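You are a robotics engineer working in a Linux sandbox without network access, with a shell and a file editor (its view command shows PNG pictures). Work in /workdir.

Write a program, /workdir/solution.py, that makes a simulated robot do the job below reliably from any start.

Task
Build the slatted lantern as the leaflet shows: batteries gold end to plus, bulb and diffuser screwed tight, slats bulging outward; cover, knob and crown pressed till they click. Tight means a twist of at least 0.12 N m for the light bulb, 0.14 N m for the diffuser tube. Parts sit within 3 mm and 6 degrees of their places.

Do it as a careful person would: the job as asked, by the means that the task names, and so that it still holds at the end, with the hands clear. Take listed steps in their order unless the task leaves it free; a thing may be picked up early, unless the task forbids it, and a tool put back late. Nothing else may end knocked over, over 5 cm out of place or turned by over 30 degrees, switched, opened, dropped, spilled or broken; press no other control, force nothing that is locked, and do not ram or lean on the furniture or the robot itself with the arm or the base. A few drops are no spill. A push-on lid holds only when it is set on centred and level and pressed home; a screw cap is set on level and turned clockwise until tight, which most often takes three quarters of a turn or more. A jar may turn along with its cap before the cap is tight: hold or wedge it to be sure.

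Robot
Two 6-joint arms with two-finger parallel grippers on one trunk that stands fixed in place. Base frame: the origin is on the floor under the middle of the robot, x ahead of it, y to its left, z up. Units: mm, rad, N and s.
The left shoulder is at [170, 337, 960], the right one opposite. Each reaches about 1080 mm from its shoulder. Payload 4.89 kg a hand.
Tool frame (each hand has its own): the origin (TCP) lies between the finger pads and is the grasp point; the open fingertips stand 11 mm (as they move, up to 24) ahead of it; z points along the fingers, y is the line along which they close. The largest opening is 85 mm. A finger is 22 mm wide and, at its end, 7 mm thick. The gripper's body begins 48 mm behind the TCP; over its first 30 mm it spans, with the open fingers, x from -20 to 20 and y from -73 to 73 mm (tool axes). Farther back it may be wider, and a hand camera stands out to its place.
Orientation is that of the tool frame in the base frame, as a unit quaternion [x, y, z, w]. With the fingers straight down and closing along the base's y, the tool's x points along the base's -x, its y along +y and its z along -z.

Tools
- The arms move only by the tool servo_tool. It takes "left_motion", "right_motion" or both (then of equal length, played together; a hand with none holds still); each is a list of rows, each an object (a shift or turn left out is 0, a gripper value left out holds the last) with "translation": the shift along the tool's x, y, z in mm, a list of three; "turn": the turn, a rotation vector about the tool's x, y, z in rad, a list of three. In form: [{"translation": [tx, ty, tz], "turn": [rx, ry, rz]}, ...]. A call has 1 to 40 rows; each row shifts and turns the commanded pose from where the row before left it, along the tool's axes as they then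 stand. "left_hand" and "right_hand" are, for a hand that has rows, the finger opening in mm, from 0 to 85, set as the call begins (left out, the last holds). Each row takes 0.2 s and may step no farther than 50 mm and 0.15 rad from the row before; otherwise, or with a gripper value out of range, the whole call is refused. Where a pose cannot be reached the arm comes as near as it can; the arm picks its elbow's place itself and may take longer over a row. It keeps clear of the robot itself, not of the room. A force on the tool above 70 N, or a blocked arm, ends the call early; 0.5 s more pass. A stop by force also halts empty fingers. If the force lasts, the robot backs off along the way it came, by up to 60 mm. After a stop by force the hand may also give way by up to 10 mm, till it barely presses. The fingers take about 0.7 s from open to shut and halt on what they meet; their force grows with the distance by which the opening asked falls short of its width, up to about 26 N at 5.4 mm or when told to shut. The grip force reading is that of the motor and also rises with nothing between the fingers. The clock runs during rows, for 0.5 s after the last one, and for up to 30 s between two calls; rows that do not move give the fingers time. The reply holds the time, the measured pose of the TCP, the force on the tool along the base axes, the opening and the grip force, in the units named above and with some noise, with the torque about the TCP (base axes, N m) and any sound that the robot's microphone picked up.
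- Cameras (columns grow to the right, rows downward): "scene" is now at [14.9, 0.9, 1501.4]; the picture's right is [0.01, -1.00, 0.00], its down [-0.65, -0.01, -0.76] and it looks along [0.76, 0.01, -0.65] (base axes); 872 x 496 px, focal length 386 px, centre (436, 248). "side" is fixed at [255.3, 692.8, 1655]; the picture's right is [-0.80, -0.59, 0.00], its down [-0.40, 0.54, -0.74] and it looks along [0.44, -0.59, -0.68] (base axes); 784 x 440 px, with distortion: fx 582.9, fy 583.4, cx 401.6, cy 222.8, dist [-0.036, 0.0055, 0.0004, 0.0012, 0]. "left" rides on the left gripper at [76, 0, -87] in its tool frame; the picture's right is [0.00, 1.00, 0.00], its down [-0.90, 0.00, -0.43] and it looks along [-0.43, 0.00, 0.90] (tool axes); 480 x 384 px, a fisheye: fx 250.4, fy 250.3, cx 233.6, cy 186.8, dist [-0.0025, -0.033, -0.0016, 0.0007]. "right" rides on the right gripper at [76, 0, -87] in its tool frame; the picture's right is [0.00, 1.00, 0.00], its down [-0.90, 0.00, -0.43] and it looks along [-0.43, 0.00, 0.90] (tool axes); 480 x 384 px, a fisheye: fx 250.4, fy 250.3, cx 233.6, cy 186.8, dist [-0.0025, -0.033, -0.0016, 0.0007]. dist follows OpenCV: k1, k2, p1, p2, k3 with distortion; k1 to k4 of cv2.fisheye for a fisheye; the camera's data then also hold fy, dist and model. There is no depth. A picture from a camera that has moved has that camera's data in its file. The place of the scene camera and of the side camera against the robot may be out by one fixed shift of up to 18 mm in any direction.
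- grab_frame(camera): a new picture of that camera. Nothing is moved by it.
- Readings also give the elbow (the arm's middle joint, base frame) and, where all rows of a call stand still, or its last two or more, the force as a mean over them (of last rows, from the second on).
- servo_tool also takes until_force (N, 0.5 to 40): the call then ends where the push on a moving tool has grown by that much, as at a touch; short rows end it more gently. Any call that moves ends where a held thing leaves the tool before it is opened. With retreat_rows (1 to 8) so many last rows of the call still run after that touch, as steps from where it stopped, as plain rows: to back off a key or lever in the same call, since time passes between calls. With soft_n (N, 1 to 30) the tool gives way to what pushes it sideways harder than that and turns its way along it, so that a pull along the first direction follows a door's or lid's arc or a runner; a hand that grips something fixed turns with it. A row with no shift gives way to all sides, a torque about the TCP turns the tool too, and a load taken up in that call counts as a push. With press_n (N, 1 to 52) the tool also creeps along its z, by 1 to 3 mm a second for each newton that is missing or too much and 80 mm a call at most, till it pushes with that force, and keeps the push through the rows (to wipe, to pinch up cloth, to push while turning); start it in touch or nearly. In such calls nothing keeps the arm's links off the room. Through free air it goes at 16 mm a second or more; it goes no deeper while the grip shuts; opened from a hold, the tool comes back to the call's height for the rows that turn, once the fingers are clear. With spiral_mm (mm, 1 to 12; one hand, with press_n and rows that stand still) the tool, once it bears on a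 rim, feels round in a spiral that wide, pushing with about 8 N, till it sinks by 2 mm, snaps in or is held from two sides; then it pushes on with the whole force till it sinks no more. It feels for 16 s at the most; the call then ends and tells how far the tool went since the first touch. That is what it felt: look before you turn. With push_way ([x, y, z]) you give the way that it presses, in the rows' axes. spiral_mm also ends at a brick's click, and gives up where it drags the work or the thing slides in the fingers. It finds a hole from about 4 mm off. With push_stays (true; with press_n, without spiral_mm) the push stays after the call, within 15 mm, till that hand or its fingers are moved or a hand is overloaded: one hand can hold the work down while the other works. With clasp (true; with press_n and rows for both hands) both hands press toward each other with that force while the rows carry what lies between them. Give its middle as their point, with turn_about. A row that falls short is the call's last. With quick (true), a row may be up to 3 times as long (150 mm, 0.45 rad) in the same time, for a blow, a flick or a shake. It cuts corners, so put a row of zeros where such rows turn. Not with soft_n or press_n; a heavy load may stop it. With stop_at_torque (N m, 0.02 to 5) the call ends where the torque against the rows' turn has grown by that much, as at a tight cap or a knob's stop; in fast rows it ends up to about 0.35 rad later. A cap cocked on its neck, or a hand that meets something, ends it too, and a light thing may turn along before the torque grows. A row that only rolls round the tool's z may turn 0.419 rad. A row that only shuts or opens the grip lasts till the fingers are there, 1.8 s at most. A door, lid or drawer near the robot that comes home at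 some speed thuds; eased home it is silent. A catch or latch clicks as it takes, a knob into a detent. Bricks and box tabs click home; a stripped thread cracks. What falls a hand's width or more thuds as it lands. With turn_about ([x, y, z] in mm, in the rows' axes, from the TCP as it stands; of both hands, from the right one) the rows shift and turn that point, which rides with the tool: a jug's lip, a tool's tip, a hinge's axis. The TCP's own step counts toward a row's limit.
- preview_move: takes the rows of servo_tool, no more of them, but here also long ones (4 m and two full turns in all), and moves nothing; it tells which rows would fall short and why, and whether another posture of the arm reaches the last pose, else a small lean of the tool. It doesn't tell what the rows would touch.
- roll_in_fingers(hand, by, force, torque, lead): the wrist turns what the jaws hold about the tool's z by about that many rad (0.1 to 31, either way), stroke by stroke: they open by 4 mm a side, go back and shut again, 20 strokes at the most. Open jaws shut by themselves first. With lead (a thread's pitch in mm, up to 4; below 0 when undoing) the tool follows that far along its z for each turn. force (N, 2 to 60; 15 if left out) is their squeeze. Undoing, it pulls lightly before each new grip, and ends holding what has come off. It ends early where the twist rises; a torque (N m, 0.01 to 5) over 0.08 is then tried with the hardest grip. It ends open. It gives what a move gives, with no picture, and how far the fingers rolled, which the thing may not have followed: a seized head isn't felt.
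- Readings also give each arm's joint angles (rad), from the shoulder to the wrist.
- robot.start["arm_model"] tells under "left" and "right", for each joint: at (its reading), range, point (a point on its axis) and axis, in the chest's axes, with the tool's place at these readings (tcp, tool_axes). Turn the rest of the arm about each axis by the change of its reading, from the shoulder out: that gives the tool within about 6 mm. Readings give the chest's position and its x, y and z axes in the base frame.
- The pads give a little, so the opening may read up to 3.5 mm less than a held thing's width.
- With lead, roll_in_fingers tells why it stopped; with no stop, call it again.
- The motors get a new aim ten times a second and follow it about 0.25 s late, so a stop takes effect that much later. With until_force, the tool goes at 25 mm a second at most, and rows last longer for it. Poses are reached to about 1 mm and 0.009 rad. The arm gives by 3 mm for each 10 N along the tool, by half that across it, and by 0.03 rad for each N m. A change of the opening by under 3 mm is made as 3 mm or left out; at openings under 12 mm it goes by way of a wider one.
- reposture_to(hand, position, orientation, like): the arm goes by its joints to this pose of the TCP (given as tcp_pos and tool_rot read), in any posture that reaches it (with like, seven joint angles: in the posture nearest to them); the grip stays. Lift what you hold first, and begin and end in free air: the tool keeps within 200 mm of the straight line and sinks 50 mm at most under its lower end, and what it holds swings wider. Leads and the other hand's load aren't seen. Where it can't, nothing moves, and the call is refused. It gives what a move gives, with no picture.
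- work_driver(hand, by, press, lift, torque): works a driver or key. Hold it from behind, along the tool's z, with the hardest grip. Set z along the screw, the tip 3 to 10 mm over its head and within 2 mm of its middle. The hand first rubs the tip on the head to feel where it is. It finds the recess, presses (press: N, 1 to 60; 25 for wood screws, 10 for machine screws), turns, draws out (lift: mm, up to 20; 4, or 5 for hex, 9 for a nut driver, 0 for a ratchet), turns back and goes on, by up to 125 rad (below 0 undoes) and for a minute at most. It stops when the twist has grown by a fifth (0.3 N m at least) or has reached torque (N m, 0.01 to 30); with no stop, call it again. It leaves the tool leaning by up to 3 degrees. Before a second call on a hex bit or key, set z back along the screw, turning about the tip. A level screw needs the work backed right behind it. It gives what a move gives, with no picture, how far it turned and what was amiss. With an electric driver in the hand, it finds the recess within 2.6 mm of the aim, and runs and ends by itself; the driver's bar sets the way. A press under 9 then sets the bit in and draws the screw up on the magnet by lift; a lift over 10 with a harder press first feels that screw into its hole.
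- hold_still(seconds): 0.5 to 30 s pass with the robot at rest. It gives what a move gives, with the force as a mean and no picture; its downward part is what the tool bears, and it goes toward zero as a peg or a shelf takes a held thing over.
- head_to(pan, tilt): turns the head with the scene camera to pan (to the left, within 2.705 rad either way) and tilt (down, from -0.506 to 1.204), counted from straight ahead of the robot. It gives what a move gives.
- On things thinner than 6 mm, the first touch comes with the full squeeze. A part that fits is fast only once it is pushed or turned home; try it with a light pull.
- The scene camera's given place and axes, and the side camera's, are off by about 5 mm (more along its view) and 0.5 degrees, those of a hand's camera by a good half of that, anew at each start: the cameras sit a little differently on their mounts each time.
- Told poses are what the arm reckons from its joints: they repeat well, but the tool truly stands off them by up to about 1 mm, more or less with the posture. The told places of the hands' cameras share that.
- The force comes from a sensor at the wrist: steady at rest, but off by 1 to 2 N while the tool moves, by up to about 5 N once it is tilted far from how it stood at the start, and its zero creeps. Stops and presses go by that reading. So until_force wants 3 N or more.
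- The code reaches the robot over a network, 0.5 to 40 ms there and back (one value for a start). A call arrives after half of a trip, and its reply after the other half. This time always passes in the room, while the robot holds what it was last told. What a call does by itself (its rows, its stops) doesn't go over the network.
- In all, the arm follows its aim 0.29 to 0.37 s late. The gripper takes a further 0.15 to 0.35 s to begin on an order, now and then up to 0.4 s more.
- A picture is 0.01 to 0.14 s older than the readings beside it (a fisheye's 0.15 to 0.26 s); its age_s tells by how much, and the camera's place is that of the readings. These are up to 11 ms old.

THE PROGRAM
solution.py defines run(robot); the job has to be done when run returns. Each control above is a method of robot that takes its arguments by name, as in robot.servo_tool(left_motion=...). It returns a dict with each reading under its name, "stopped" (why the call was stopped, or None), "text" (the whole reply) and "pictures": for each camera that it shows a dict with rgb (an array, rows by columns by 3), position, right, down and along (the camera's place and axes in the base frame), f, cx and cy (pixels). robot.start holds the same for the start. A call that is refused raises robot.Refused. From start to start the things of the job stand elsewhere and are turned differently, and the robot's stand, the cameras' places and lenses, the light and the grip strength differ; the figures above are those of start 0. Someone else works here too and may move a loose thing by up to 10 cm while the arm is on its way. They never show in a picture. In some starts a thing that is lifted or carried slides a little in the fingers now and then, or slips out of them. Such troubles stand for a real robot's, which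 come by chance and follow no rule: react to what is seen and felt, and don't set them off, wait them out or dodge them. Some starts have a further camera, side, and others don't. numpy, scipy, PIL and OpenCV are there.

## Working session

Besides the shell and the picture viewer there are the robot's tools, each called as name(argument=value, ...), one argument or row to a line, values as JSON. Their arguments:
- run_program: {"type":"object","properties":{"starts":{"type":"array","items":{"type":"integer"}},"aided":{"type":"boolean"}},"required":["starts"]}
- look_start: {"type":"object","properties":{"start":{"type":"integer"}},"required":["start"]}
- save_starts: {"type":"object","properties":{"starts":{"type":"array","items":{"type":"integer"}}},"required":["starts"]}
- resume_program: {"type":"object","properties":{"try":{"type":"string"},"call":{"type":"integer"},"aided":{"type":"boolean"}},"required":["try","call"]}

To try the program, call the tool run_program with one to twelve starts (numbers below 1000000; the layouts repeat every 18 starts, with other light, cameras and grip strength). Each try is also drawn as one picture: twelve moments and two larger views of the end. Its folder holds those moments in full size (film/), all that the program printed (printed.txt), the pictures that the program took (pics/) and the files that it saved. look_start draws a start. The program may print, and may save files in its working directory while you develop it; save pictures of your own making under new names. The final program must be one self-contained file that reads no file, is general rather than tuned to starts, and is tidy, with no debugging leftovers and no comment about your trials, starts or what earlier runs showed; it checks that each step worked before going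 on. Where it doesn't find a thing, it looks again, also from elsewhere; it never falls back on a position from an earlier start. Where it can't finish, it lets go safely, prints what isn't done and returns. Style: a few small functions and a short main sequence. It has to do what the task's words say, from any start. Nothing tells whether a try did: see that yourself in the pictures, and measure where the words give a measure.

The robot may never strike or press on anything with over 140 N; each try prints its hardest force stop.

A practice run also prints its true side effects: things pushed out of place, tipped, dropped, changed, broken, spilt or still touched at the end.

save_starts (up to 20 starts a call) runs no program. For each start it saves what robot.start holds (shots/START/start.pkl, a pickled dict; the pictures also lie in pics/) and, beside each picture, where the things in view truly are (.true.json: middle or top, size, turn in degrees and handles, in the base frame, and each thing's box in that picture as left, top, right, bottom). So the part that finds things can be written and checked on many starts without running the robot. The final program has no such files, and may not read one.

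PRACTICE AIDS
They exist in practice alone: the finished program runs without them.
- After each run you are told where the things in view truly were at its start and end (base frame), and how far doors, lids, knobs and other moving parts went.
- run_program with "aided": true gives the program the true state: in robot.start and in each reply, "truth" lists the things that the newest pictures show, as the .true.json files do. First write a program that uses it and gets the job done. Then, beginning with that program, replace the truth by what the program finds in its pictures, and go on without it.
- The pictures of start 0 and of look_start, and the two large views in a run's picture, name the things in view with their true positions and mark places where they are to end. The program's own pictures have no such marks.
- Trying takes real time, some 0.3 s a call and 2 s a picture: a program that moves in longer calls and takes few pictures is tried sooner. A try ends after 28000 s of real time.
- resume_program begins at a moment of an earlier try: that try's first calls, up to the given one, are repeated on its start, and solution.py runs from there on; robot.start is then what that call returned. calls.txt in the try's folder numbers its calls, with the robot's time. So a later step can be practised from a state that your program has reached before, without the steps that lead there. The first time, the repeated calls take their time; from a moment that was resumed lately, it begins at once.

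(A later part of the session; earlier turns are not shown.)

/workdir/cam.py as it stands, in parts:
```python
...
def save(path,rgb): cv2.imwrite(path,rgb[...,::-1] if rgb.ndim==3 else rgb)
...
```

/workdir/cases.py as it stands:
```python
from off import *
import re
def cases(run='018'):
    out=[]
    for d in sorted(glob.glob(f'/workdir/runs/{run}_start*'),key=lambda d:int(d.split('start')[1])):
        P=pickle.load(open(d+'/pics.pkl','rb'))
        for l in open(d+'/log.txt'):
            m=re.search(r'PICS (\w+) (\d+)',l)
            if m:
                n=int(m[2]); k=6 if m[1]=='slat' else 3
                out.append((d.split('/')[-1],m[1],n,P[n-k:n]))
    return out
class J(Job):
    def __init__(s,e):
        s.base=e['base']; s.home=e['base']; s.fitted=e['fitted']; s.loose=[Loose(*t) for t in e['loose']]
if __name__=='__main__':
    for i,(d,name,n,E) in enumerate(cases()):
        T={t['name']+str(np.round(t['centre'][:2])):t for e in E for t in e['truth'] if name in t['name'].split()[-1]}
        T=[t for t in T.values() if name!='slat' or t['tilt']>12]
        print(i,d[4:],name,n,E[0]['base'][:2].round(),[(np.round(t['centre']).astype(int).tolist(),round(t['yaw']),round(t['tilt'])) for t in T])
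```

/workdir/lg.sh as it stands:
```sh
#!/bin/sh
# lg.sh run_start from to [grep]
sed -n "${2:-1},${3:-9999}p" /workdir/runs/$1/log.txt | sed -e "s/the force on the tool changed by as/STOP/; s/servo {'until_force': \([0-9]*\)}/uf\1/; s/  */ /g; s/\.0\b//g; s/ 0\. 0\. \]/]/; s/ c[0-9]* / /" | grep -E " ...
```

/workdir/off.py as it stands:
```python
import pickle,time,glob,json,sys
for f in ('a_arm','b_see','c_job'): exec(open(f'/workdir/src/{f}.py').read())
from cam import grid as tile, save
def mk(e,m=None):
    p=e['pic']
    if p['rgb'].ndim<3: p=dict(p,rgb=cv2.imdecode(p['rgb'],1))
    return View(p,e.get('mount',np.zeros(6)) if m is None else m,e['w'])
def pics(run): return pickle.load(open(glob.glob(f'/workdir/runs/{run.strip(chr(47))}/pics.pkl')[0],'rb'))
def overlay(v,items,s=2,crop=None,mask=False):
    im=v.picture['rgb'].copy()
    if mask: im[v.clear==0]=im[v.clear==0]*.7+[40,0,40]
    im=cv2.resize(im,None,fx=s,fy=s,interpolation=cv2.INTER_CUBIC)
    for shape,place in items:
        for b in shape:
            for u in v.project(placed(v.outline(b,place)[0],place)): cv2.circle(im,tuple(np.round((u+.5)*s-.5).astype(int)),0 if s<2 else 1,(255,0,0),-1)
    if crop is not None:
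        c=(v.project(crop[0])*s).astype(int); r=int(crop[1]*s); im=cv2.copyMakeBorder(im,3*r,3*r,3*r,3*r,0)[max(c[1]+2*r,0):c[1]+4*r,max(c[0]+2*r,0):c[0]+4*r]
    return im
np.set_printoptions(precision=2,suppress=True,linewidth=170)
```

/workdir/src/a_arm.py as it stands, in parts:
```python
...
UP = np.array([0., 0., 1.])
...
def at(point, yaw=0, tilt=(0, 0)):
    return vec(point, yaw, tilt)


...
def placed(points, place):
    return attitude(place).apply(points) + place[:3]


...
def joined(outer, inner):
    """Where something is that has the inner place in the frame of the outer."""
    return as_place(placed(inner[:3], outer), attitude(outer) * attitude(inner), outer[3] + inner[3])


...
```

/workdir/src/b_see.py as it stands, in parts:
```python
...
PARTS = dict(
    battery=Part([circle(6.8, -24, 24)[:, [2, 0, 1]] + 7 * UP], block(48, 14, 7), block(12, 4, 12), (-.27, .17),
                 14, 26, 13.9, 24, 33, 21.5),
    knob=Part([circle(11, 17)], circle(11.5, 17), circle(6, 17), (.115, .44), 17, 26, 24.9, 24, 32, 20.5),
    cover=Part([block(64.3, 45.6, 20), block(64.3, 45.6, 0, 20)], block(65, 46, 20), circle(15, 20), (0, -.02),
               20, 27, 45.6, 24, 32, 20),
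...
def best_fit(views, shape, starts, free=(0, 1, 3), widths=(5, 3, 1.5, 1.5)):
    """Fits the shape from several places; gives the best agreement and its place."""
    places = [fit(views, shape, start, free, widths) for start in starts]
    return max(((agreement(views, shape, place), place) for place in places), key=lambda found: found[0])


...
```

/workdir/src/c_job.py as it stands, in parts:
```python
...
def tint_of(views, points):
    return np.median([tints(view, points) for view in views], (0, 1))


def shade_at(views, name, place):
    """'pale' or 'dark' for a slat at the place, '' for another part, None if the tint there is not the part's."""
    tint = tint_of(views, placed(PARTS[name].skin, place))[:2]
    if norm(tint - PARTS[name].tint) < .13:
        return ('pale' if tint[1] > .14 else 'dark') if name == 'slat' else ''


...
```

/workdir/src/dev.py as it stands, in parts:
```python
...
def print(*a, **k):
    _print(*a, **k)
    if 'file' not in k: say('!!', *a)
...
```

run_program(
  starts=[0,1,2,3,4,5,7,8,10,12],
  aided=true,
)

```text
start 0: the program ran to its end; ended at 365 s after 202 calls; force stops 0; side effects: none; picture: runs/019_start0/film.png
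truly, at the start (base frame, mm): lantern base middle [834.0, 59.0, 773.0], turned -91.0 degrees; pale slat middle [860.0, 382.0, 816.0], turned 180.0 degrees; dark slat middle [860.0, 253.0, 816.0], turned 180.0 degrees; pale slat middle [860.0, 341.0, 816.0], turned 180.0 degrees; dark slat middle [860.0, 209.0, 816.0], turned 180.0 degrees; pale slat middle [860.0, 297.0, 816.0], turned 180.0 degrees; dark slat middle [760.0, 383.0, 816.0], turned 180.0 degrees; pale slat middle [760.0, 295.0, 816.0], turned 180.0 degrees; dark slat middle [760.0, 341.0, 816.0], turned 180.0 degrees; pale slat middle [760.0, 209.0, 816.0], turned 180.0 degrees; dark slat middle [760.0, 251.0, 816.0], turned 180.0 degrees; reflector ring middle [797.0, -131.0, 750.0], turned -89.0 degrees; lantern battery middle [784.0, -315.0, 751.0], turned -89.0 degrees; lantern battery middle [734.0, -316.0, 751.0], turned -89.0 degrees; battery cover middle [739.0, -219.0, 754.0], turned -89.0 degrees; dimmer knob middle [734.0, -132.0, 752.0], turned -89.0 degrees
truly, at the end (base frame, mm): lantern base middle [764.0, 57.0, 773.0], turned -90.0 degrees; pale slat middle [860.0, 382.0, 816.0], turned 180.0 degrees; dark slat middle [860.0, 253.0, 816.0], turned 180.0 degrees; pale slat middle [860.0, 341.0, 816.0], turned 180.0 degrees; dark slat middle [860.0, 209.0, 816.0], turned 180.0 degrees; pale slat middle [860.0, 297.0, 816.0], turned 180.0 degrees; dark slat middle [760.0, 383.0, 816.0], turned 180.0 degrees; pale slat middle [760.0, 295.0, 816.0], turned 180.0 degrees; dark slat middle [760.0, 341.0, 816.0], turned 180.0 degrees; pale slat middle [760.0, 209.0, 816.0], turned 180.0 degrees; dark slat middle [760.0, 251.0, 816.0], turned 180.0 degrees; reflector ring middle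 [797.0, -131.0, 750.0], turned -89.0 degrees; lantern battery middle [784.0, -315.0, 751.0], turned -89.0 degrees; lantern battery middle [734.0, -316.0, 751.0], turned -89.0 degrees; battery cover middle [739.0, -219.0, 754.0], turned -89.0 degrees; dimmer knob middle [734.0, -132.0, 752.0], turned -89.0 degrees
fit_tube: the tube does not meet its mount
fit_tube: the tube does not meet its mount
fit_tube: the tube does not meet its mount
Not done: fit_tube did not work. Missing: ['battery', 'knob', 'cover', 'ring', 'bulb', 'tube', 'crown', 'slat']

start 1: the program crashed; ended at 492 s after 303 calls; force stops 0; side effects: none; picture: runs/019_start1/film.png
truly, at the start (base frame, mm): lantern base middle [730.0, -42.0, 773.0], turned -94.0 degrees; pale slat middle [779.0, 277.0, 816.0], turned 180.0 degrees; dark slat middle [779.0, 147.0, 816.0], turned -180.0 degrees; pale slat middle [779.0, 235.0, 816.0], turned -180.0 degrees; dark slat middle [779.0, 103.0, 816.0], turned -180.0 degrees; pale slat middle [779.0, 191.0, 816.0], turned -180.0 degrees; dark slat middle [679.0, 277.0, 816.0], turned 180.0 degrees; pale slat middle [679.0, 189.0, 816.0], turned 180.0 degrees; dark slat middle [679.0, 235.0, 816.0], turned -180.0 degrees; pale slat middle [679.0, 103.0, 816.0], turned -180.0 degrees; dark slat middle [679.0, 145.0, 816.0], turned 180.0 degrees; reflector ring middle [693.0, -230.0, 750.0], turned -90.0 degrees; lantern battery middle [679.0, -414.0, 751.0], turned -90.0 degrees; lantern battery middle [629.0, -414.0, 751.0], turned -90.0 degrees; battery cover middle [674.0, -304.0, 754.0], turned 38.0 degrees; dimmer knob middle [630.0, -230.0, 752.0], turned -90.0 degrees
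truly, at the end (base frame, mm): lantern base middle [730.0, -42.0, 773.0], turned -94.0 degrees; pale slat middle [779.0, 277.0, 816.0], turned 180.0 degrees; dark slat middle [779.0, 147.0, 816.0], turned -180.0 degrees; pale slat middle [779.0, 235.0, 816.0], turned -180.0 degrees; dark slat middle [779.0, 103.0, 816.0], turned -180.0 degrees; pale slat middle [779.0, 191.0, 816.0], turned -180.0 degrees; dark slat middle [679.0, 277.0, 816.0], turned 180.0 degrees; pale slat middle [679.0, 189.0, 816.0], turned 180.0 degrees; dark slat middle [679.0, 235.0, 816.0], turned -180.0 degrees; pale slat middle [679.0, 103.0, 816.0], turned -180.0 degrees; dark slat middle [679.0, 145.0, 816.0], turned 180.0 degrees; reflector ring middle [696.0, -228.0, 750.0], turned -90.0 degrees; lantern battery middle [660.0, -8.0, 768.0], turned -94.0 degrees; lantern battery middle [668.0, -70.0, 767.0], turned -88.0 degrees; battery cover middle [678.0, -302.0, 754.0], turned 38.0 degrees; dimmer knob middle [666.0, -135.0, 748.0], turned -96.0 degrees
_qhull._Qhull.__init__
scipy.spatial._qhull.QhullError: QH6154 Qhull precision error: Initial simplex is flat (facet 1 is coplanar with the interior point)

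While executing:  | qhull i Qt
Options selected for Qhull 2020.2.r 2020/08/31:
  run-id 53815939  incidence  Qtriangulate  _pre-merge  _zero-centrum
  _max-width 22  Error-roundoff 2.4e-14  _one-merge 1.7e-13
  _near-inside 8.3e-13  Visible-distance 4.7e-14  U-max-coplanar 4.7e-14
  Width-outside 9.4e-14  _wide-facet 2.8e-13  _maxoutside 1.9e-13

The input to qhull appears to be less than 3 dimensional, or a
computation has overflowed.

Qhull could not construct a clearly convex simplex from points:
- p12(v4): 6.7e-16    11    17
- p36(v3): -2e-15   -11    17
- p0(v2):    11     0    17
- p24(v1):   -11 1.3e-15    17

The center point is coplanar with a facet, or a vertex is coplanar
with a neighboring facet.  The maximum round off error for
computing distances is 2.4e-14.  The center point, facets and distances
to the center point are as follows:

center point -4.441e-16 3.368e-16       17

facet p36 p0 p24 distance=    0
facet p12 p0 p24 distance=    0
facet p12 p36 p24 distance=    0
facet p12 p36 p0 distance=    0

These points either have a maximum or minimum x-coordinate, or
they maximize the determinant for k coordinates.  Trial points
are first selected from points that maximize a coordinate.

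The min and max coordinates for each dimension are:
  0:       -11        11  difference=   22
  1:       -11        11  difference=   22
  2:        17        17  difference=    0

If the input should be full dimensional, you have several options that
may determine an initial simplex:
  - use 'QJ'  to joggle the input and make it full dimensional
  - use 'QbB' to scale the points to the unit cube
  - use 'QR0' to randomly rotate the input for different maximum points
  - use 'Qs'  to search all points for the initial simplex
  - use 'En'  to specify a maximum roundoff error less than 2.4e-14.
  - trace execution with 'T3' to see the determinant for each point.

If the input is lower dimensional:
  - use 'QJ' to joggle the input and make it full dimensional
  - use 'Qbk:0Bk:0' to delete coordinate k from the input.  You should
    pick the coordinate with the least range.  The hull will have the
    correct topology.
  - determine the flat containing the points, rotate the points
    into a coordinate plane, and delete the other coordinates.
  - add one or more points to make the input full dimensional.

start 2: the program ran to its end; ended at 346 s after 193 calls; force stops 0; side effects: none; picture: runs/019_start2/film.png
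truly, at the start (base frame, mm): lantern base middle [746.0, -5.0, 773.0], turned -87.0 degrees; pale slat middle [771.0, 317.0, 816.0], turned 175.0 degrees; dark slat middle [759.0, 188.0, 816.0], turned 175.0 degrees; pale slat middle [767.0, 276.0, 816.0], turned 175.0 degrees; dark slat middle [755.0, 144.0, 816.0], turned 175.0 degrees; pale slat middle [763.0, 232.0, 816.0], turned 175.0 degrees; dark slat middle [672.0, 326.0, 816.0], turned 175.0 degrees; pale slat middle [664.0, 238.0, 816.0], turned 175.0 degrees; dark slat middle [668.0, 285.0, 816.0], turned 175.0 degrees; pale slat middle [656.0, 153.0, 816.0], turned 175.0 degrees; dark slat middle [660.0, 195.0, 816.0], turned 175.0 degrees; reflector ring middle [693.0, -180.0, 750.0], turned -90.0 degrees; lantern battery middle [679.0, -364.0, 751.0], turned -90.0 degrees; lantern battery middle [629.0, -364.0, 751.0], turned -90.0 degrees; battery cover middle [624.0, -246.0, 754.0], turned -88.0 degrees; dimmer knob middle [630.0, -180.0, 752.0], turned -90.0 degrees
truly, at the end (base frame, mm): lantern base middle [746.0, -5.0, 773.0], turned -87.0 degrees; pale slat middle [771.0, 317.0, 816.0], turned 175.0 degrees; dark slat middle [759.0, 188.0, 816.0], turned 175.0 degrees; pale slat middle [767.0, 276.0, 816.0], turned 175.0 degrees; dark slat middle [755.0, 144.0, 816.0], turned 175.0 degrees; pale slat middle [763.0, 232.0, 816.0], turned 175.0 degrees; dark slat middle [672.0, 326.0, 816.0], turned 175.0 degrees; pale slat middle [664.0, 238.0, 816.0], turned 175.0 degrees; dark slat middle [668.0, 285.0, 816.0], turned 175.0 degrees; pale slat middle [656.0, 153.0, 816.0], turned 175.0 degrees; dark slat middle [660.0, 195.0, 816.0], turned 175.0 degrees; reflector ring middle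 [693.0, -180.0, 750.0], turned -90.0 degrees; lantern battery middle [679.0, -364.0, 751.0], turned -90.0 degrees; lantern battery middle [629.0, -364.0, 751.0], turned -90.0 degrees; battery cover middle [624.0, -246.0, 754.0], turned -88.0 degrees; dimmer knob middle [630.0, -180.0, 752.0], turned -90.0 degrees
fit_tube: the tube does not meet its mount
fit_tube: the tube does not meet its mount
fit_tube: the tube does not meet its mount
Not done: fit_tube did not work. Missing: ['battery', 'knob', 'cover', 'ring', 'bulb', 'tube', 'crown', 'slat']

start 3: the program crashed; ended at 141 s after 95 calls; force stops 0; side effects: none; picture: runs/019_start3/film.png
truly, at the start (base frame, mm): lantern base middle [891.0, 52.0, 773.0], turned -93.0 degrees; pale slat middle [923.0, 373.0, 816.0], turned 178.0 degrees; dark slat middle [918.0, 244.0, 816.0], turned 178.0 degrees; pale slat middle [922.0, 332.0, 816.0], turned 178.0 degrees; dark slat middle [916.0, 200.0, 816.0], turned 178.0 degrees; pale slat middle [920.0, 288.0, 816.0], turned 178.0 degrees; dark slat middle [824.0, 378.0, 816.0], turned 178.0 degrees; pale slat middle [820.0, 290.0, 816.0], turned 178.0 degrees; dark slat middle [822.0, 336.0, 816.0], turned 178.0 degrees; pale slat middle [816.0, 204.0, 816.0], turned 178.0 degrees; dark slat middle [818.0, 246.0, 816.0], turned 178.0 degrees; reflector ring middle [843.0, -130.0, 750.0], turned -90.0 degrees; lantern battery middle [829.0, -314.0, 751.0], turned -90.0 degrees; lantern battery middle [779.0, -314.0, 751.0], turned -90.0 degrees; battery cover middle [830.0, -205.0, 754.0], turned 87.0 degrees; dimmer knob middle [780.0, -130.0, 752.0], turned -90.0 degrees
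truly, at the end (base frame, mm): lantern base middle [768.0, 50.0, 772.0], turned -89.0 degrees; pale slat middle [923.0, 373.0, 816.0], turned 178.0 degrees; dark slat middle [918.0, 244.0, 816.0], turned 178.0 degrees; pale slat middle [922.0, 332.0, 816.0], turned 178.0 degrees; dark slat middle [916.0, 200.0, 816.0], turned 178.0 degrees; pale slat middle [920.0, 288.0, 816.0], turned 178.0 degrees; dark slat middle [824.0, 378.0, 816.0], turned 178.0 degrees; pale slat middle [820.0, 290.0, 816.0], turned 178.0 degrees; dark slat middle [822.0, 336.0, 816.0], turned 178.0 degrees; pale slat middle [816.0, 204.0, 816.0], turned 178.0 degrees; dark slat middle [818.0, 246.0, 816.0], turned 178.0 degrees; reflector ring middle [828.0, -6.0, 782.0], turned -93.0 degrees; lantern battery middle [829.0, -314.0, 751.0], turned -90.0 degrees; lantern battery middle [779.0, -314.0, 751.0], turned -90.0 degrees; battery cover middle [830.0, -205.0, 754.0], turned 87.0 degrees; dimmer knob middle [780.0, -130.0, 752.0], turned -90.0 degrees
_qhull._Qhull.__init__
scipy.spatial._qhull.QhullError: QH6154 Qhull precision error: Initial simplex is flat (facet 1 is coplanar with the interior point)

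While executing:  | qhull i Qt
Options selected for Qhull 2020.2.r 2020/08/31:
  run-id 48588962  incidence  Qtriangulate  _pre-merge  _zero-centrum
  _max-width 48  Error-roundoff 3.3e-14  _one-merge 2.3e-13
  _near-inside 1.2e-12  Visible-distance 6.6e-14  U-max-coplanar 6.6e-14
  Width-outside 1.3e-13  _wide-facet 4e-13  _maxoutside 2.6e-13

The input to qhull appears to be less than 3 dimensional, or a
computation has overflowed.

Qhull could not construct a clearly convex simplex from points:
- p12(v4): 1.5e-15    24    12
- p36(v3): -4.4e-15   -24    12
- p0(v2):    24     0    12
- p24(v1):   -24 2.9e-15    12

The center point is coplanar with a facet, or a vertex is coplanar
with a neighboring facet.  The maximum round off error for
computing distances is 3.3e-14.  The center point, facets and distances
to the center point are as follows:

center point -8.882e-16 7.271e-16       12

facet p36 p0 p24 distance=    0
facet p12 p0 p24 distance=    0
facet p12 p36 p24 distance=    0
facet p12 p36 p0 distance=    0

These points either have a maximum or minimum x-coordinate, or
they maximize the determinant for k coordinates.  Trial points
are first selected from points that maximize a coordinate.

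The min and max coordinates for each dimension are:
  0:    -23.75     23.75  difference= 47.5
  1:    -23.75     23.75  difference= 47.5
  2:        12        12  difference=    0

If the input should be full dimensional, you have several options that
may determine an initial simplex:
  - use 'QJ'  to joggle the input and make it full dimensional
  - use 'QbB' to scale the points to the unit cube
  - use 'QR0' to randomly rotate the input for different maximum points
  - use 'Qs'  to search all points for the initial simplex
  - use 'En'  to specify a maximum roundoff error less than 3.3e-14.
  - trace execution with 'T3' to see the determinant for each point.

If the input is lower dimensional:
  - use 'QJ' to joggle the input and make it full dimensional
  - use 'Qbk:0Bk:0' to delete coordinate k from the input.  You should
    pick the coordinate with the least range.  The hull will have the
    correct topology.
  - determine the flat containing the points, rotate the points
    into a coordinate plane, and delete the other coordinates.
  - add one or more points to make the input full dimensional.

start 4: the program ran to its end; ended at 301 s after 169 calls; force stops 0; side effects: none; picture: runs/019_start4/film.png
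truly, at the start (base frame, mm): lantern base middle [844.0, 10.0, 773.0], turned -86.0 degrees; pale slat middle [879.0, 327.0, 816.0], turned 180.0 degrees; dark slat middle [879.0, 197.0, 816.0], turned -180.0 degrees; pale slat middle [879.0, 285.0, 816.0], turned -180.0 degrees; dark slat middle [879.0, 153.0, 816.0], turned -180.0 degrees; pale slat middle [879.0, 241.0, 816.0], turned -180.0 degrees; dark slat middle [779.0, 327.0, 816.0], turned 180.0 degrees; pale slat middle [779.0, 239.0, 816.0], turned 180.0 degrees; dark slat middle [779.0, 285.0, 816.0], turned -180.0 degrees; pale slat middle [779.0, 153.0, 816.0], turned -180.0 degrees; dark slat middle [779.0, 195.0, 816.0], turned 180.0 degrees; reflector ring middle [795.0, -188.0, 750.0], turned -90.0 degrees; lantern battery middle [782.0, -372.0, 751.0], turned -90.0 degrees; lantern battery middle [732.0, -372.0, 751.0], turned -90.0 degrees; battery cover middle [772.0, -278.0, 754.0], turned 146.0 degrees; dimmer knob middle [732.0, -188.0, 752.0], turned -90.0 degrees
truly, at the end (base frame, mm): lantern base middle [763.0, 10.0, 773.0], turned -89.0 degrees; pale slat middle [879.0, 327.0, 816.0], turned 180.0 degrees; dark slat middle [879.0, 197.0, 816.0], turned -180.0 degrees; pale slat middle [879.0, 285.0, 816.0], turned -180.0 degrees; dark slat middle [879.0, 153.0, 816.0], turned -180.0 degrees; pale slat middle [879.0, 241.0, 816.0], turned -180.0 degrees; dark slat middle [779.0, 327.0, 816.0], turned 180.0 degrees; pale slat middle [779.0, 239.0, 816.0], turned 180.0 degrees; dark slat middle [779.0, 285.0, 816.0], turned -180.0 degrees; pale slat middle [779.0, 153.0, 816.0], turned -180.0 degrees; dark slat middle [779.0, 195.0, 816.0], turned 180.0 degrees; reflector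 ring middle [795.0, -188.0, 750.0], turned -90.0 degrees; lantern battery middle [782.0, -372.0, 751.0], turned -90.0 degrees; lantern battery middle [732.0, -372.0, 751.0], turned -90.0 degrees; battery cover middle [772.0, -278.0, 754.0], turned 146.0 degrees; dimmer knob middle [732.0, -188.0, 752.0], turned -90.0 degrees
fit_tube: the tube does not meet its mount
fit_tube: the tube does not meet its mount
fit_tube: the tube is not where it was seen
Not done: fit_tube did not work. Missing: ['battery', 'knob', 'cover', 'ring', 'bulb', 'tube', 'crown', 'slat']

start 5: the program crashed; ended at 592 s after 381 calls; force stops 0; side effects: none; picture: runs/019_start5/film.png
truly, at the start (base frame, mm): lantern base middle [784.0, -6.0, 773.0], turned 90.0 degrees; pale slat middle [836.0, 327.0, 816.0], turned -175.0 degrees; dark slat middle [848.0, 198.0, 816.0], turned -175.0 degrees; pale slat middle [840.0, 286.0, 816.0], turned -175.0 degrees; dark slat middle [852.0, 155.0, 816.0], turned -175.0 degrees; pale slat middle [844.0, 242.0, 816.0], turned -175.0 degrees; dark slat middle [737.0, 318.0, 816.0], turned -175.0 degrees; pale slat middle [744.0, 231.0, 816.0], turned -175.0 degrees; dark slat middle [740.0, 277.0, 816.0], turned -175.0 degrees; pale slat middle [752.0, 146.0, 816.0], turned -175.0 degrees; dark slat middle [748.0, 187.0, 816.0], turned -175.0 degrees; reflector ring middle [793.0, -180.0, 750.0], turned -90.0 degrees; lantern battery middle [779.0, -364.0, 751.0], turned -90.0 degrees; lantern battery middle [729.0, -364.0, 751.0], turned -90.0 degrees; battery cover middle [735.0, -268.0, 754.0], turned -90.0 degrees; dimmer knob middle [730.0, -180.0, 752.0], turned -90.0 degrees
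truly, at the end (base frame, mm): lantern base middle [758.0, -3.0, 773.0], turned 95.0 degrees; pale slat middle [836.0, 327.0, 816.0], turned -175.0 degrees; dark slat middle [848.0, 198.0, 816.0], turned -175.0 degrees; pale slat middle [840.0, 286.0, 816.0], turned -175.0 degrees; dark slat middle [852.0, 155.0, 816.0], turned -175.0 degrees; pale slat middle [844.0, 242.0, 816.0], turned -175.0 degrees; dark slat middle [737.0, 318.0, 816.0], turned -175.0 degrees; pale slat middle [744.0, 231.0, 816.0], turned -175.0 degrees; dark slat middle [740.0, 277.0, 816.0], turned -175.0 degrees; pale slat middle [752.0, 146.0, 816.0], turned -175.0 degrees; dark slat middle [748.0, 187.0, 816.0], turned -175.0 degrees; reflector ring middle [793.0, -180.0, 750.0], turned -90.0 degrees; lantern battery middle [769.0, -264.0, 751.0], turned -91.0 degrees; lantern battery middle [833.0, -25.0, 768.0], turned 95.0 degrees; battery cover middle [737.0, -268.0, 754.0], turned -90.0 degrees; dimmer knob middle [833.0, -122.0, 752.0], turned -95.0 degrees
_qhull._Qhull.__init__
scipy.spatial._qhull.QhullError: QH6154 Qhull precision error: Initial simplex is flat (facet 1 is coplanar with the interior point)

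While executing:  | qhull i Qt
Options selected for Qhull 2020.2.r 2020/08/31:
  run-id 54841166  incidence  Qtriangulate  _pre-merge  _zero-centrum
  _max-width 22  Error-roundoff 2.4e-14  _one-merge 1.7e-13
  _near-inside 8.3e-13  Visible-distance 4.7e-14  U-max-coplanar 4.7e-14
  Width-outside 9.4e-14  _wide-facet 2.8e-13  _maxoutside 1.9e-13

The input to qhull appears to be less than 3 dimensional, or a
computation has overflowed.

Qhull could not construct a clearly convex simplex from points:
- p12(v4): 6.7e-16    11    17
- p36(v3): -2e-15   -11    17
- p0(v2):    11     0    17
- p24(v1):   -11 1.3e-15    17

The center point is coplanar with a facet, or a vertex is coplanar
with a neighboring facet.  The maximum round off error for
computing distances is 2.4e-14.  The center point, facets and distances
to the center point are as follows:

center point -4.441e-16 3.368e-16       17

facet p36 p0 p24 distance=    0
facet p12 p0 p24 distance=    0
facet p12 p36 p24 distance=    0
facet p12 p36 p0 distance=    0

These points either have a maximum or minimum x-coordinate, or
they maximize the determinant for k coordinates.  Trial points
are first selected from points that maximize a coordinate.

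The min and max coordinates for each dimension are:
  0:       -11        11  difference=   22
  1:       -11        11  difference=   22
  2:        17        17  difference=    0

If the input should be full dimensional, you have several options that
may determine an initial simplex:
  - use 'QJ'  to joggle the input and make it full dimensional
  - use 'QbB' to scale the points to the unit cube
  - use 'QR0' to randomly rotate the input for different maximum points
  - use 'Qs'  to search all points for the initial simplex
  - use 'En'  to specify a maximum roundoff error less than 2.4e-14.
  - trace execution with 'T3' to see the determinant for each point.

If the input is lower dimensional:
  - use 'QJ' to joggle the input and make it full dimensional
  - use 'Qbk:0Bk:0' to delete coordinate k from the input.  You should
    pick the coordinate with the least range.  The hull will have the
    correct topology.
  - determine the flat containing the points, rotate the points
    into a coordinate plane, and delete the other coordinates.
  - add one or more points to make the input full dimensional.

start 7: the program crashed; ended at 696 s after 411 calls; force stops 0; side effects: none; picture: runs/019_start7/film.png
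truly, at the start (base frame, mm): lantern base middle [782.0, 62.0, 773.0], turned -89.0 degrees; pale slat middle [855.0, 380.0, 816.0], turned -180.0 degrees; dark slat middle [856.0, 250.0, 816.0], turned -180.0 degrees; pale slat middle [855.0, 338.0, 816.0], turned -180.0 degrees; dark slat middle [856.0, 206.0, 816.0], turned -180.0 degrees; pale slat middle [856.0, 294.0, 816.0], turned -180.0 degrees; dark slat middle [755.0, 379.0, 816.0], turned -180.0 degrees; pale slat middle [756.0, 291.0, 816.0], turned -180.0 degrees; dark slat middle [755.0, 338.0, 816.0], turned -180.0 degrees; pale slat middle [756.0, 206.0, 816.0], turned -180.0 degrees; dark slat middle [756.0, 247.0, 816.0], turned -180.0 degrees; reflector ring middle [793.0, -130.0, 750.0], turned -90.0 degrees; lantern battery middle [779.0, -314.0, 751.0], turned -90.0 degrees; lantern battery middle [729.0, -314.0, 751.0], turned -90.0 degrees; battery cover middle [775.0, -201.0, 754.0], turned -7.0 degrees; dimmer knob middle [730.0, -130.0, 752.0], turned -90.0 degrees
truly, at the end (base frame, mm): lantern base middle [782.0, 62.0, 773.0], turned -89.0 degrees; pale slat middle [855.0, 380.0, 816.0], turned -180.0 degrees; dark slat middle [856.0, 250.0, 816.0], turned -180.0 degrees; pale slat middle [855.0, 338.0, 816.0], turned -180.0 degrees; dark slat middle [856.0, 206.0, 816.0], turned -180.0 degrees; pale slat middle [856.0, 294.0, 816.0], turned -180.0 degrees; dark slat middle [755.0, 379.0, 816.0], turned -180.0 degrees; pale slat middle [756.0, 291.0, 816.0], turned -180.0 degrees; dark slat middle [755.0, 338.0, 816.0], turned -180.0 degrees; pale slat middle [756.0, 206.0, 816.0], turned -180.0 degrees; dark slat middle [756.0, 247.0, 816.0], turned -180.0 degrees; reflector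 ring middle [792.0, -130.0, 750.0], turned -90.0 degrees; lantern battery middle [710.0, 89.0, 768.0], turned -90.0 degrees; lantern battery middle [692.0, 89.0, 768.0], turned -89.0 degrees; battery cover middle [779.0, -204.0, 754.0], turned -9.0 degrees; dimmer knob middle [730.0, -117.0, 752.0], turned -112.0 degrees
_qhull._Qhull.__init__
scipy.spatial._qhull.QhullError: QH6154 Qhull precision error: Initial simplex is flat (facet 1 is coplanar with the interior point)

While executing:  | qhull i Qt
Options selected for Qhull 2020.2.r 2020/08/31:
  run-id 56219340  incidence  Qtriangulate  _pre-merge  _zero-centrum
  _max-width 22  Error-roundoff 2.4e-14  _one-merge 1.7e-13
  _near-inside 8.3e-13  Visible-distance 4.7e-14  U-max-coplanar 4.7e-14
  Width-outside 9.4e-14  _wide-facet 2.8e-13  _maxoutside 1.9e-13

The input to qhull appears to be less than 3 dimensional, or a
computation has overflowed.

Qhull could not construct a clearly convex simplex from points:
- p12(v4): 6.7e-16    11    17
- p36(v3): -2e-15   -11    17
- p0(v2):    11     0    17
- p24(v1):   -11 1.3e-15    17

The center point is coplanar with a facet, or a vertex is coplanar
with a neighboring facet.  The maximum round off error for
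computing distances is 2.4e-14.  The center point, facets and distances
to the center point are as follows:

center point -4.441e-16 3.368e-16       17

facet p36 p0 p24 distance=    0
facet p12 p0 p24 distance=    0
facet p12 p36 p24 distance=    0
facet p12 p36 p0 distance=    0

These points either have a maximum or minimum x-coordinate, or
they maximize the determinant for k coordinates.  Trial points
are first selected from points that maximize a coordinate.

The min and max coordinates for each dimension are:
  0:       -11        11  difference=   22
  1:       -11        11  difference=   22
  2:        17        17  difference=    0

If the input should be full dimensional, you have several options that
may determine an initial simplex:
  - use 'QJ'  to joggle the input and make it full dimensional
  - use 'QbB' to scale the points to the unit cube
  - use 'QR0' to randomly rotate the input for different maximum points
  - use 'Qs'  to search all points for the initial simplex
  - use 'En'  to specify a maximum roundoff error less than 2.4e-14.
  - trace execution with 'T3' to see the determinant for each point.

If the input is lower dimensional:
  - use 'QJ' to joggle the input and make it full dimensional
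  - use 'Qbk:0Bk:0' to delete coordinate k from the input.  You should
    pick the coordinate with the least range.  The hull will have the
    correct topology.
  - determine the flat containing the points, rotate the points
    into a coordinate plane, and delete the other coordinates.
  - add one or more points to make the input full dimensional.

start 8: the program ran to its end; ended at 330 s after 197 calls; force stops 0; side effects: none; picture: runs/019_start8/film.png
truly, at the start (base frame, mm): lantern base middle [800.0, 1.0, 773.0], turned -86.0 degrees; pale slat middle [864.0, 322.0, 816.0], turned 174.0 degrees; dark slat middle [851.0, 194.0, 816.0], turned 174.0 degrees; pale slat middle [859.0, 281.0, 816.0], turned 174.0 degrees; dark slat middle [847.0, 150.0, 816.0], turned 174.0 degrees; pale slat middle [855.0, 238.0, 816.0], turned 174.0 degrees; dark slat middle [764.0, 332.0, 816.0], turned 174.0 degrees; pale slat middle [755.0, 245.0, 816.0], turned 174.0 degrees; dark slat middle [760.0, 291.0, 816.0], turned 174.0 degrees; pale slat middle [747.0, 160.0, 816.0], turned 174.0 degrees; dark slat middle [751.0, 201.0, 816.0], turned 174.0 degrees; reflector ring middle [800.0, -182.0, 750.0], turned -89.0 degrees; lantern battery middle [789.0, -366.0, 751.0], turned -89.0 degrees; lantern battery middle [739.0, -367.0, 751.0], turned -89.0 degrees; battery cover middle [765.0, -259.0, 754.0], turned -14.0 degrees; dimmer knob middle [737.0, -183.0, 752.0], turned -89.0 degrees
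truly, at the end (base frame, mm): lantern base middle [753.0, 2.0, 773.0], turned -88.0 degrees; pale slat middle [864.0, 322.0, 816.0], turned 174.0 degrees; dark slat middle [851.0, 194.0, 816.0], turned 174.0 degrees; pale slat middle [859.0, 281.0, 816.0], turned 174.0 degrees; dark slat middle [847.0, 150.0, 816.0], turned 174.0 degrees; pale slat middle [855.0, 238.0, 816.0], turned 174.0 degrees; dark slat middle [764.0, 332.0, 816.0], turned 174.0 degrees; pale slat middle [755.0, 245.0, 816.0], turned 174.0 degrees; dark slat middle [760.0, 291.0, 816.0], turned 174.0 degrees; pale slat middle [747.0, 160.0, 816.0], turned 174.0 degrees; dark slat middle [751.0, 201.0, 816.0], turned 174.0 degrees; reflector ring middle [791.0, -187.0, 750.0], turned -92.0 degrees; lantern battery middle [772.0, -371.0, 751.0], turned -92.0 degrees; lantern battery middle [722.0, -369.0, 751.0], turned -94.0 degrees; battery cover middle [751.0, -263.0, 754.0], turned -17.0 degrees; dimmer knob middle [728.0, -185.0, 752.0], turned -92.0 degrees
fit_tube: the tube does not meet its mount
fit_tube: the tube does not meet its mount
the fingers did not close on the tube
fit_tube: the tube is not where it was seen
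Not done: fit_tube did not work. Missing: ['battery', 'knob', 'cover', 'ring', 'bulb', 'tube', 'crown', 'slat']

start 10: the program ran to its end; ended at 382 s after 212 calls; force stops 0; side effects: none; picture: runs/019_start10/film.png
truly, at the start (base frame, mm): lantern base middle [814.0, 60.0, 773.0], turned -91.0 degrees; pale slat middle [845.0, 394.0, 816.0], turned -172.0 degrees; dark slat middle [862.0, 266.0, 816.0], turned -172.0 degrees; pale slat middle [850.0, 353.0, 816.0], turned -172.0 degrees; dark slat middle [868.0, 222.0, 816.0], turned -172.0 degrees; pale slat middle [856.0, 309.0, 816.0], turned -172.0 degrees; dark slat middle [746.0, 380.0, 816.0], turned -172.0 degrees; pale slat middle [758.0, 293.0, 816.0], turned -172.0 degrees; dark slat middle [751.0, 339.0, 816.0], turned -172.0 degrees; pale slat middle [769.0, 208.0, 816.0], turned -172.0 degrees; dark slat middle [764.0, 249.0, 816.0], turned -172.0 degrees; reflector ring middle [792.0, -130.0, 750.0], turned -90.0 degrees; lantern battery middle [778.0, -314.0, 751.0], turned -90.0 degrees; lantern battery middle [728.0, -314.0, 751.0], turned -90.0 degrees; battery cover middle [734.0, -218.0, 754.0], turned -90.0 degrees; dimmer knob middle [729.0, -130.0, 752.0], turned -90.0 degrees
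truly, at the end (base frame, mm): lantern base middle [769.0, 59.0, 773.0], turned -89.0 degrees; pale slat middle [845.0, 394.0, 816.0], turned -172.0 degrees; dark slat middle [862.0, 266.0, 816.0], turned -172.0 degrees; pale slat middle [850.0, 353.0, 816.0], turned -172.0 degrees; dark slat middle [868.0, 222.0, 816.0], turned -172.0 degrees; pale slat middle [856.0, 309.0, 816.0], turned -172.0 degrees; dark slat middle [746.0, 380.0, 816.0], turned -172.0 degrees; pale slat middle [758.0, 293.0, 816.0], turned -172.0 degrees; dark slat middle [751.0, 339.0, 816.0], turned -172.0 degrees; pale slat middle [769.0, 208.0, 816.0], turned -172.0 degrees; dark slat middle [764.0, 249.0, 816.0], turned -172.0 degrees; reflector ring middle [792.0, -130.0, 750.0], turned -90.0 degrees; lantern battery middle [778.0, -314.0, 751.0], turned -90.0 degrees; lantern battery middle [728.0, -314.0, 751.0], turned -90.0 degrees; battery cover middle [734.0, -218.0, 754.0], turned -90.0 degrees; dimmer knob middle [729.0, -130.0, 752.0], turned -90.0 degrees
fit_tube: the tube does not meet its mount
fit_tube: the tube does not meet its mount
fit_tube: the tube does not meet its mount
Not done: fit_tube did not work. Missing: ['battery', 'knob', 'cover', 'ring', 'bulb', 'tube', 'crown', 'slat']

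start 12: the program ran to its end; ended at 367 s after 203 calls; force stops 0; side effects: none; picture: runs/019_start12/film.png
truly, at the start (base frame, mm): lantern base middle [841.0, 60.0, 773.0], turned -87.0 degrees; pale slat middle [875.0, 383.0, 816.0], turned 173.0 degrees; dark slat middle [860.0, 254.0, 816.0], turned 173.0 degrees; pale slat middle [870.0, 342.0, 816.0], turned 173.0 degrees; dark slat middle [855.0, 211.0, 816.0], turned 173.0 degrees; pale slat middle [865.0, 298.0, 816.0], turned 173.0 degrees; dark slat middle [776.0, 394.0, 816.0], turned 173.0 degrees; pale slat middle [766.0, 307.0, 816.0], turned 173.0 degrees; dark slat middle [771.0, 353.0, 816.0], turned 173.0 degrees; pale slat middle [756.0, 222.0, 816.0], turned 173.0 degrees; dark slat middle [761.0, 263.0, 816.0], turned 173.0 degrees; reflector ring middle [793.0, -130.0, 750.0], turned -90.0 degrees; lantern battery middle [779.0, -314.0, 751.0], turned -90.0 degrees; lantern battery middle [729.0, -314.0, 751.0], turned -90.0 degrees; battery cover middle [743.0, -236.0, 754.0], turned -173.0 degrees; dimmer knob middle [730.0, -130.0, 752.0], turned -90.0 degrees
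truly, at the end (base frame, mm): lantern base middle [765.0, 59.0, 773.0], turned -86.0 degrees; pale slat middle [875.0, 383.0, 816.0], turned 173.0 degrees; dark slat middle [860.0, 254.0, 816.0], turned 173.0 degrees; pale slat middle [870.0, 342.0, 816.0], turned 173.0 degrees; dark slat middle [855.0, 211.0, 816.0], turned 173.0 degrees; pale slat middle [865.0, 298.0, 816.0], turned 173.0 degrees; dark slat middle [776.0, 394.0, 816.0], turned 173.0 degrees; pale slat middle [766.0, 307.0, 816.0], turned 173.0 degrees; dark slat middle [771.0, 353.0, 816.0], turned 173.0 degrees; pale slat middle [756.0, 222.0, 816.0], turned 173.0 degrees; dark slat middle [761.0, 263.0, 816.0], turned 173.0 degrees; reflector ring middle [793.0, -130.0, 750.0], turned -90.0 degrees; lantern battery middle [779.0, -314.0, 751.0], turned -90.0 degrees; lantern battery middle [729.0, -314.0, 751.0], turned -90.0 degrees; battery cover middle [743.0, -236.0, 754.0], turned -173.0 degrees; dimmer knob middle [730.0, -130.0, 752.0], turned -90.0 degrees
fit_tube: the tube does not meet its mount
fit_tube: the tube does not meet its mount
fit_tube: the tube does not meet its mount
Not done: fit_tube did not work. Missing: ['battery', 'knob', 'cover', 'ring', 'bulb', 'tube', 'crown', 'slat']
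```

```bash
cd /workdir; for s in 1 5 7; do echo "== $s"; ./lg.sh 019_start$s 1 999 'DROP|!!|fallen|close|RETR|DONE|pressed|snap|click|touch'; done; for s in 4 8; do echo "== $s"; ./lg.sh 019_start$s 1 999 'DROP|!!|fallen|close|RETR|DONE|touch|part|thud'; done
```

```text
== 1
[64s p19] DONE draw_near
[91s p21] DROPPED battery near [ 700.8 -362.6 808.4]
[92s p21] !! fit_battery: the battery slipped out of the fingers
[113s p27] fallen battery 0.91 [ 703.85 -403.77 750.25] tilt 3 true [701, -403, 751] y-69 t44
[138s p29] close right hold [20. 0. 26.] off [-0.1 0.38 0.65 6.28 -0. -0. ] w 13.9 13.7 hand [ 694.4 -385.9 771.7 -1.2]
[162s p29] RETRIEVED False
[220s p33] touch [ 0.2 0.1 -9. ] S
[234s p33] uf16 [660.5 -8.2 798.9] F [ 0. -1.2 11.7] Tz 0.01 w 0 snap 
[235s p33] pressed 16 off -2.7
[235s p33] DONE fit_battery
[269s p35] DROPPED battery near [648.9 -19.5 828.4]
[271s p35] !! fit_battery: the battery slipped out of the fingers
[292s p41] fallen battery 0.83 [667.67 -69.92 769.51] tilt 55 true [668, -70, 767] y-88 t90
[292s p41] !! fit_battery: the fallen battery cannot be gripped
[316s p47] fallen battery 0.8 [667.57 -70.11 769.92] tilt 1 true [668, -70, 767] y-88 t90
[351s p49] close right hold [-20. 0. 26.] off [ -0.2 -12. -13.2 0. -0. -0. ] w 13.9 26.5 hand [680.1 -90.3 801.1 1.6 0. 0.7]
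[351s p49] !! the fingers met something on the way to the battery
[375s p51] close right hold [-20. 0. 26.] off [ -0.72 0.14 -31.66 6.28 -0. -0. ] w 13.9 26.5 hand [700.9 -90. 807.6 -1.5 -0. 0.7]
[375s p51] !! the fingers met something on the way to the battery
[406s p53] close right hold [-10. 0. 26.] off [ 0.06 22.89 -10.4 -0. -0.01 0. ] w 13.9 26.5 hand [675.8 -79.4 804.9 1.6 0. -0.5]
[406s p53] !! the fingers met something on the way to the battery
[437s p55] close right hold [-10. 0. 26.] off [ -1.29 2.54 -18.1 6.28 -0. -0. ] w 13.9 26.5 hand [654.2 -80.9 802.9 -1.5 0. -0.3]
[437s p55] !! the fingers met something on the way to the battery
[440s p55] !! fit_battery: the fallen battery cannot be gripped
[440s p55] !! GAVE UP fit_battery did not work
[472s p57] DROPPED knob near [648.3 -86. 823. ]
[473s p57] !! fit_cap: the knob slipped out of the fingers
== 5
[82s p21] DONE draw_near
[110s p23] DROPPED battery near [ 786.8 -131.5 811.1]
[111s p23] !! fit_battery: the battery slipped out of the fingers
[132s p29] fallen battery 0.74 [ 788.13 -177.52 762.29] tilt 0 true [788, -178, 763] y-90 t27
[163s p31] close right hold [ 0. 0. 26.] off [ 0.16 -0.11 0.29 -0. -0. -0. ] w 13.9 14 hand [ 787.9 -177.6 782.3 1.6 -0. 0. ]
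[188s p31] RETRIEVED False
[234s p35] touch [-0.1 -0. -8. ] S
[248s p35] uf16 [832.9 -24.2 797.9] F [-2.1 1.8 10.8] Tz 0.01 w 0 snap 
[249s p35] pressed 16 off -2.1
[249s p35] DONE fit_battery
[277s p37] DROPPED battery near [ 788.7 -198. 806.2]
[278s p37] !! fit_battery: the battery slipped out of the fingers
[299s p43] fallen battery 0.79 [ 769.23 -262.43 751.41] tilt 1 true [769, -264, 751] y-91 t176
[330s p45] close right hold [10. 0. 26.] off [ -0.27 -0.32 -17.8 6.28 0. -0. ] w 13.9 25.5 hand [ 769.4 -253.9 789.6 -1.6]
[330s p45] !! the fingers met something on the way to the battery
[356s p47] close right hold [ 0. 0. 26.] off [ -0.73 -3.8 -20.8 6.29] w 13.9 25.5 hand [ 764. -263.9 792.4 -1.6 0. -0.2]
[356s p47] !! the fingers met something on the way to the battery
[380s p49] close right hold [-10. 0. 26.] off [ -1.48 0.16 -23.6 6.29 -0.01 0. ] w 13.9 25.5 hand [ 759.9 -274.3 791.9 -1.6 -0. -0.2]
[380s p49] !! the fingers met something on the way to the battery
[408s p51] close right hold [10. 0. 26.] off [ -0.47 -0.72 -21.92 -0. -0. 0. ] w 13.9 25.5 hand [ 761.8 -252.4 791.4 1.6 -0. -0.2]
[408s p51] !! the fingers met something on the way to the battery
[410s p51] !! fit_battery: the fallen battery cannot be gripped
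[430s p57] fallen battery 0.86 [ 769.31 -262.2 752.29] tilt 1 true [769, -264, 751] y-91 t176
[466s p59] close right hold [ 0. 0. 26.] off [ 1.17 -2.43 -18.91 6.28 0. -0. ] w 13.9 25.5 hand [ 767.1 -261.8 791.4 -1.6 0. -0.1]
[466s p59] !! the fingers met something on the way to the battery
[491s p61] close right hold [10. 0. 26.] off [ 0.42 -1.82 -19.64 6.29 -0. 0. ] w 13.9 25.5 hand [ 765.8 -253.5 791.3 -1.6 0. -0.1]
[491s p61] !! the fingers met something on the way to the battery
[511s p63] close right hold [-10. 0. 26.] off [ -1.55 -0.17 -20.63 6.28 -0.01 0. ] w 13.9 25.5 hand [ 763.2 -274.5 791.3 -1.6 -0. -0.1]
[511s p63] !! the fingers met something on the way to the battery
[540s p65] close right hold [ 0. 0. 26.] off [ 0.73 12.22 -24.93 0. -0.01 0. ] w 13.9 25.5 hand [ 754.2 -262.7 794.9 1.6 -0. -0.6]
[540s p65] !! the fingers met something on the way to the battery
[543s p65] !! fit_battery: the fallen battery cannot be gripped
[543s p65] !! GAVE UP fit_battery did not work
[571s p67] DROPPED knob near [822.9 22. 822.7]
[573s p67] !! fit_cap: the knob slipped out of the fingers
== 7
[66s p19] DONE draw_near
[90s p21] DROPPED battery near [ 791.8 -261.8 814.9]
[91s p21] !! fit_battery: the battery slipped out of the fingers
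[112s p27] fallen battery 0.92 [ 778.97 -302.41 750.96] tilt 1 true [779, -303, 751] y-88 t40
[146s p29] close right hold [ 0. 0. 26.] off [-0.5 0.55 -0.22 6.28 0. -0. ] w 13.9 20.8 hand [ 778.7 -303.6 769.1 -1.5 0. -0. ]
[146s p29] !! the fingers did not close on the battery
[176s p31] close right hold [10. 0. 26.] off [ 0.11 0.33 0.24 6.28 0.01 -0. ] w 13.9 13.9 hand [ 777.9 -292.4 772.6 -1.5 0. -0. ]
[197s p31] RETRIEVED False
[256s p35] touch [ 0.6 -0.1 -9.5] S
[271s p35] uf16 [709. 90.2 798.5] F [-0.5 -1.7 12.1] Tz 0.03 w 0 snap 
[272s p35] pressed 16 off -2.2
[272s p35] DONE fit_battery
[304s p37] DROPPED battery near [ 778.1 -106.6 810.6]
[306s p37] !! fit_battery: the battery slipped out of the fingers
[327s p43] fallen battery 0.88 [ 743.19 -142.02 752.27] tilt 1 true [743, -143, 751] y-109 t12
[361s p45] close right hold [-10. 0. 26.] off [ 1.03 0.15 -15.62 0. -0. 0. ] w 13.9 25.7 hand [ 739.9 -152.4 786.8 1.2 -0. 0. ]
[361s p45] !! the fingers met something on the way to the battery
[389s p47] close right hold [-10. 0. 26.] off [ 0.34 1.06 -15.44 6.28 -0. -0. ] w 13.9 25.7 hand [ 739.6 -151.1 786.7 -1.9 -0. 0. ]
[389s p47] !! the fingers met something on the way to the battery
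[413s p49] close right hold [-20. 0. 26.] off [ 0.74 0.09 -19.07 6.28 -0. -0. ] w 13.9 25.7 hand [ 737.8 -160.7 790.4 -1.9]
[413s p49] !! the fingers met something on the way to the battery
[445s p51] close right hold [-20. 0. 26.] off [ 0.54 1.04 -18.03 0. 0. -0. ] w 13.9 25.7 hand [ 738. -161.5 789.4 1.2 -0. 0. ]
[445s p51] !! the fingers met something on the way to the battery
[448s p51] !! fit_battery: the fallen battery cannot be gripped
[468s p57] fallen battery 0.85 [ 742.96 -141.83 753.25] tilt 8 true [744, -143, 751] y-109 t12
[492s p59] close right hold [-10. 0. 26.] off [ 0.26 7.05 -21.62 -0. 0. -0. ] w 13.9 25.7 hand [ 728.8 -147.7 792.2 1.2 -0.2 -0.4]
[492s p59] !! the fingers met something on the way to the battery
[522s p61] close right hold [-10. 0. 26.] off [ 0.54 -2.24 -24.45 6.29 -0. -0. ] w 13.9 25.7 hand [ 721. -145.4 792.2 -1.9 -0.1 -0.5]
[522s p61] !! the fingers met something on the way to the battery
[549s p63] close right hold [-20. 0. 26.] off [ 1.11 -1.16 -0.51 0. 0.01 0. ] w 13.9 13.9 hand [ 730.6 -160.4 771.2 1.2 -0.1 -0.2]
[579s p63] RETRIEVED False
[637s p67] touch [-0.6 -0.1 -5. ] S
[651s p67] uf16 [692.1 88.8 798.4] F [-2.7 -1.7 11.5] Tz 0 w 0 snap 
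[652s p67] pressed 16 off -2.3
[652s p67] DONE fit_battery
[676s p69] DROPPED knob near [740.5 -63.9 795.4]
[678s p69] !! fit_cap: the knob slipped out of the fingers
== 4
[86s p21] DONE draw_near
[98s p23] part tube [ 936.74 -191.95 743.87 0.11 0. ] 0.85 
[137s p25] touch [ 1.6 -0. -9. ] 
[137s p25] !! fit_tube: the tube does not meet its mount
[176s p31] fallen tube 0.58 [ 621.97 -437.66 775.7 ] tilt 89 
[176s p31] RETRIEVED False
[195s p33] part tube [ 937.42 -190.91 743.87 0.11 0.01] 0.87 
[233s p35] touch [ 1. 0.1 -8.8] 
[233s p35] !! fit_tube: the tube does not meet its mount
[275s p41] fallen tube 0.57 [ 618.22 -450.05 737.56] tilt 88 
[292s p43] !! fit_tube: the tube is not where it was seen
[292s p43] !! Not done: fit_tube did not work. Missing: ['battery', 'knob', 'cover', 'ring', 'bulb', 'tube', 'crown', 'slat']
== 8
[81s p21] DONE draw_near
[89s p23] part tube [ 942.32 -184.69 744.72 0.11 0. ] 0.86 
[129s p25] touch [ 2.5 0.1 -9.1] 
[129s p25] !! fit_tube: the tube does not meet its mount
[169s p31] fallen tube 0.67 [ 723.8 -109.03 755.76] tilt 90 
[169s p31] RETRIEVED False
[187s p33] part tube [ 941.71 -184.45 744.72 0.11 0. ] 0.89 
[232s p35] touch [ 2.9 -0.1 -8. ] 
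[232s p35] !! fit_tube: the tube does not meet its mount
[272s p41] fallen tube 0.68 [ 671.95 -351.9 745.2 ] tilt 89 
[308s p43] close right hold [ 0. 10. 65.] off [ -0.96 -0.79 -14.06 0. -0. 0. ] w 56.2 3.6 hand [ 675.4 -355.9 768.4 -1.6 -0. 0. ]
[308s p43] !! the fingers did not close on the tube
[321s p45] !! fit_tube: the tube is not where it was seen
[321s p45] !! Not done: fit_tube did not work. Missing: ['battery', 'knob', 'cover', 'ring', 'bulb', 'tube', 'crown', 'slat']
```

```bash
cd /workdir && cat > t18.py <<'E'
from cases import *
ims=[]
for run,k,o in (('019_start4',41,(937.42,-190.91,743.87)),('019_start4',31,(936.74,-191.95,743.87)),('019_start8',41,(941.71,-184.45,744.72))):
    P=pics(run); V=[mk(e) for e in P[k-3:k+1]]; job=J(P[k])
    for s in (at(o),joined(job.base,at(34.5*UP))):
        sh,p=best_fit(V,PARTS['tube'].shape,[s],(0,1,2,4),(3,2,1.5)); print(run,k,round(sh,2),p,shade_at(V,'tube',p),tint_of(V,placed(PARTS['tube'].skin,p)))
        if s[0]==o[0] and k==41: ims+=[overlay(v,[(PARTS['tube'].shape,p)],1) for v in V]
save('v/a.png',tile(ims,4))
E
python3 t18.py; python3 -c "import scipy;print(scipy.__version__)"
```

```text
019_start4 41 0.57 [ 938.8  -190.35  743.05    0.      0.01    0.  ]  [0.02 0.03 1.29]
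019_start4 41 0.25 [793.1   15.95 774.58   0.02   0.04   0.  ]  [-0.01 -0.01  1.01]
019_start4 31 0.65 [ 938.11 -190.83  744.55    0.      0.01    0.  ]  [0.02 0.03 1.23]
019_start4 31 0.26 [793.62  16.76 773.41   0.02   0.05   0.  ]  [-0.   -0.01  1.01]
019_start8 41 0.64 [ 939.56 -185.46  746.79    0.      0.      0.  ]  [0.02 0.02 1.33]
019_start8 41 0.18 [784.63   9.61 771.71   0.03   0.05   0.  ]  [-0.   -0.02  1.05]
1.16.1
```

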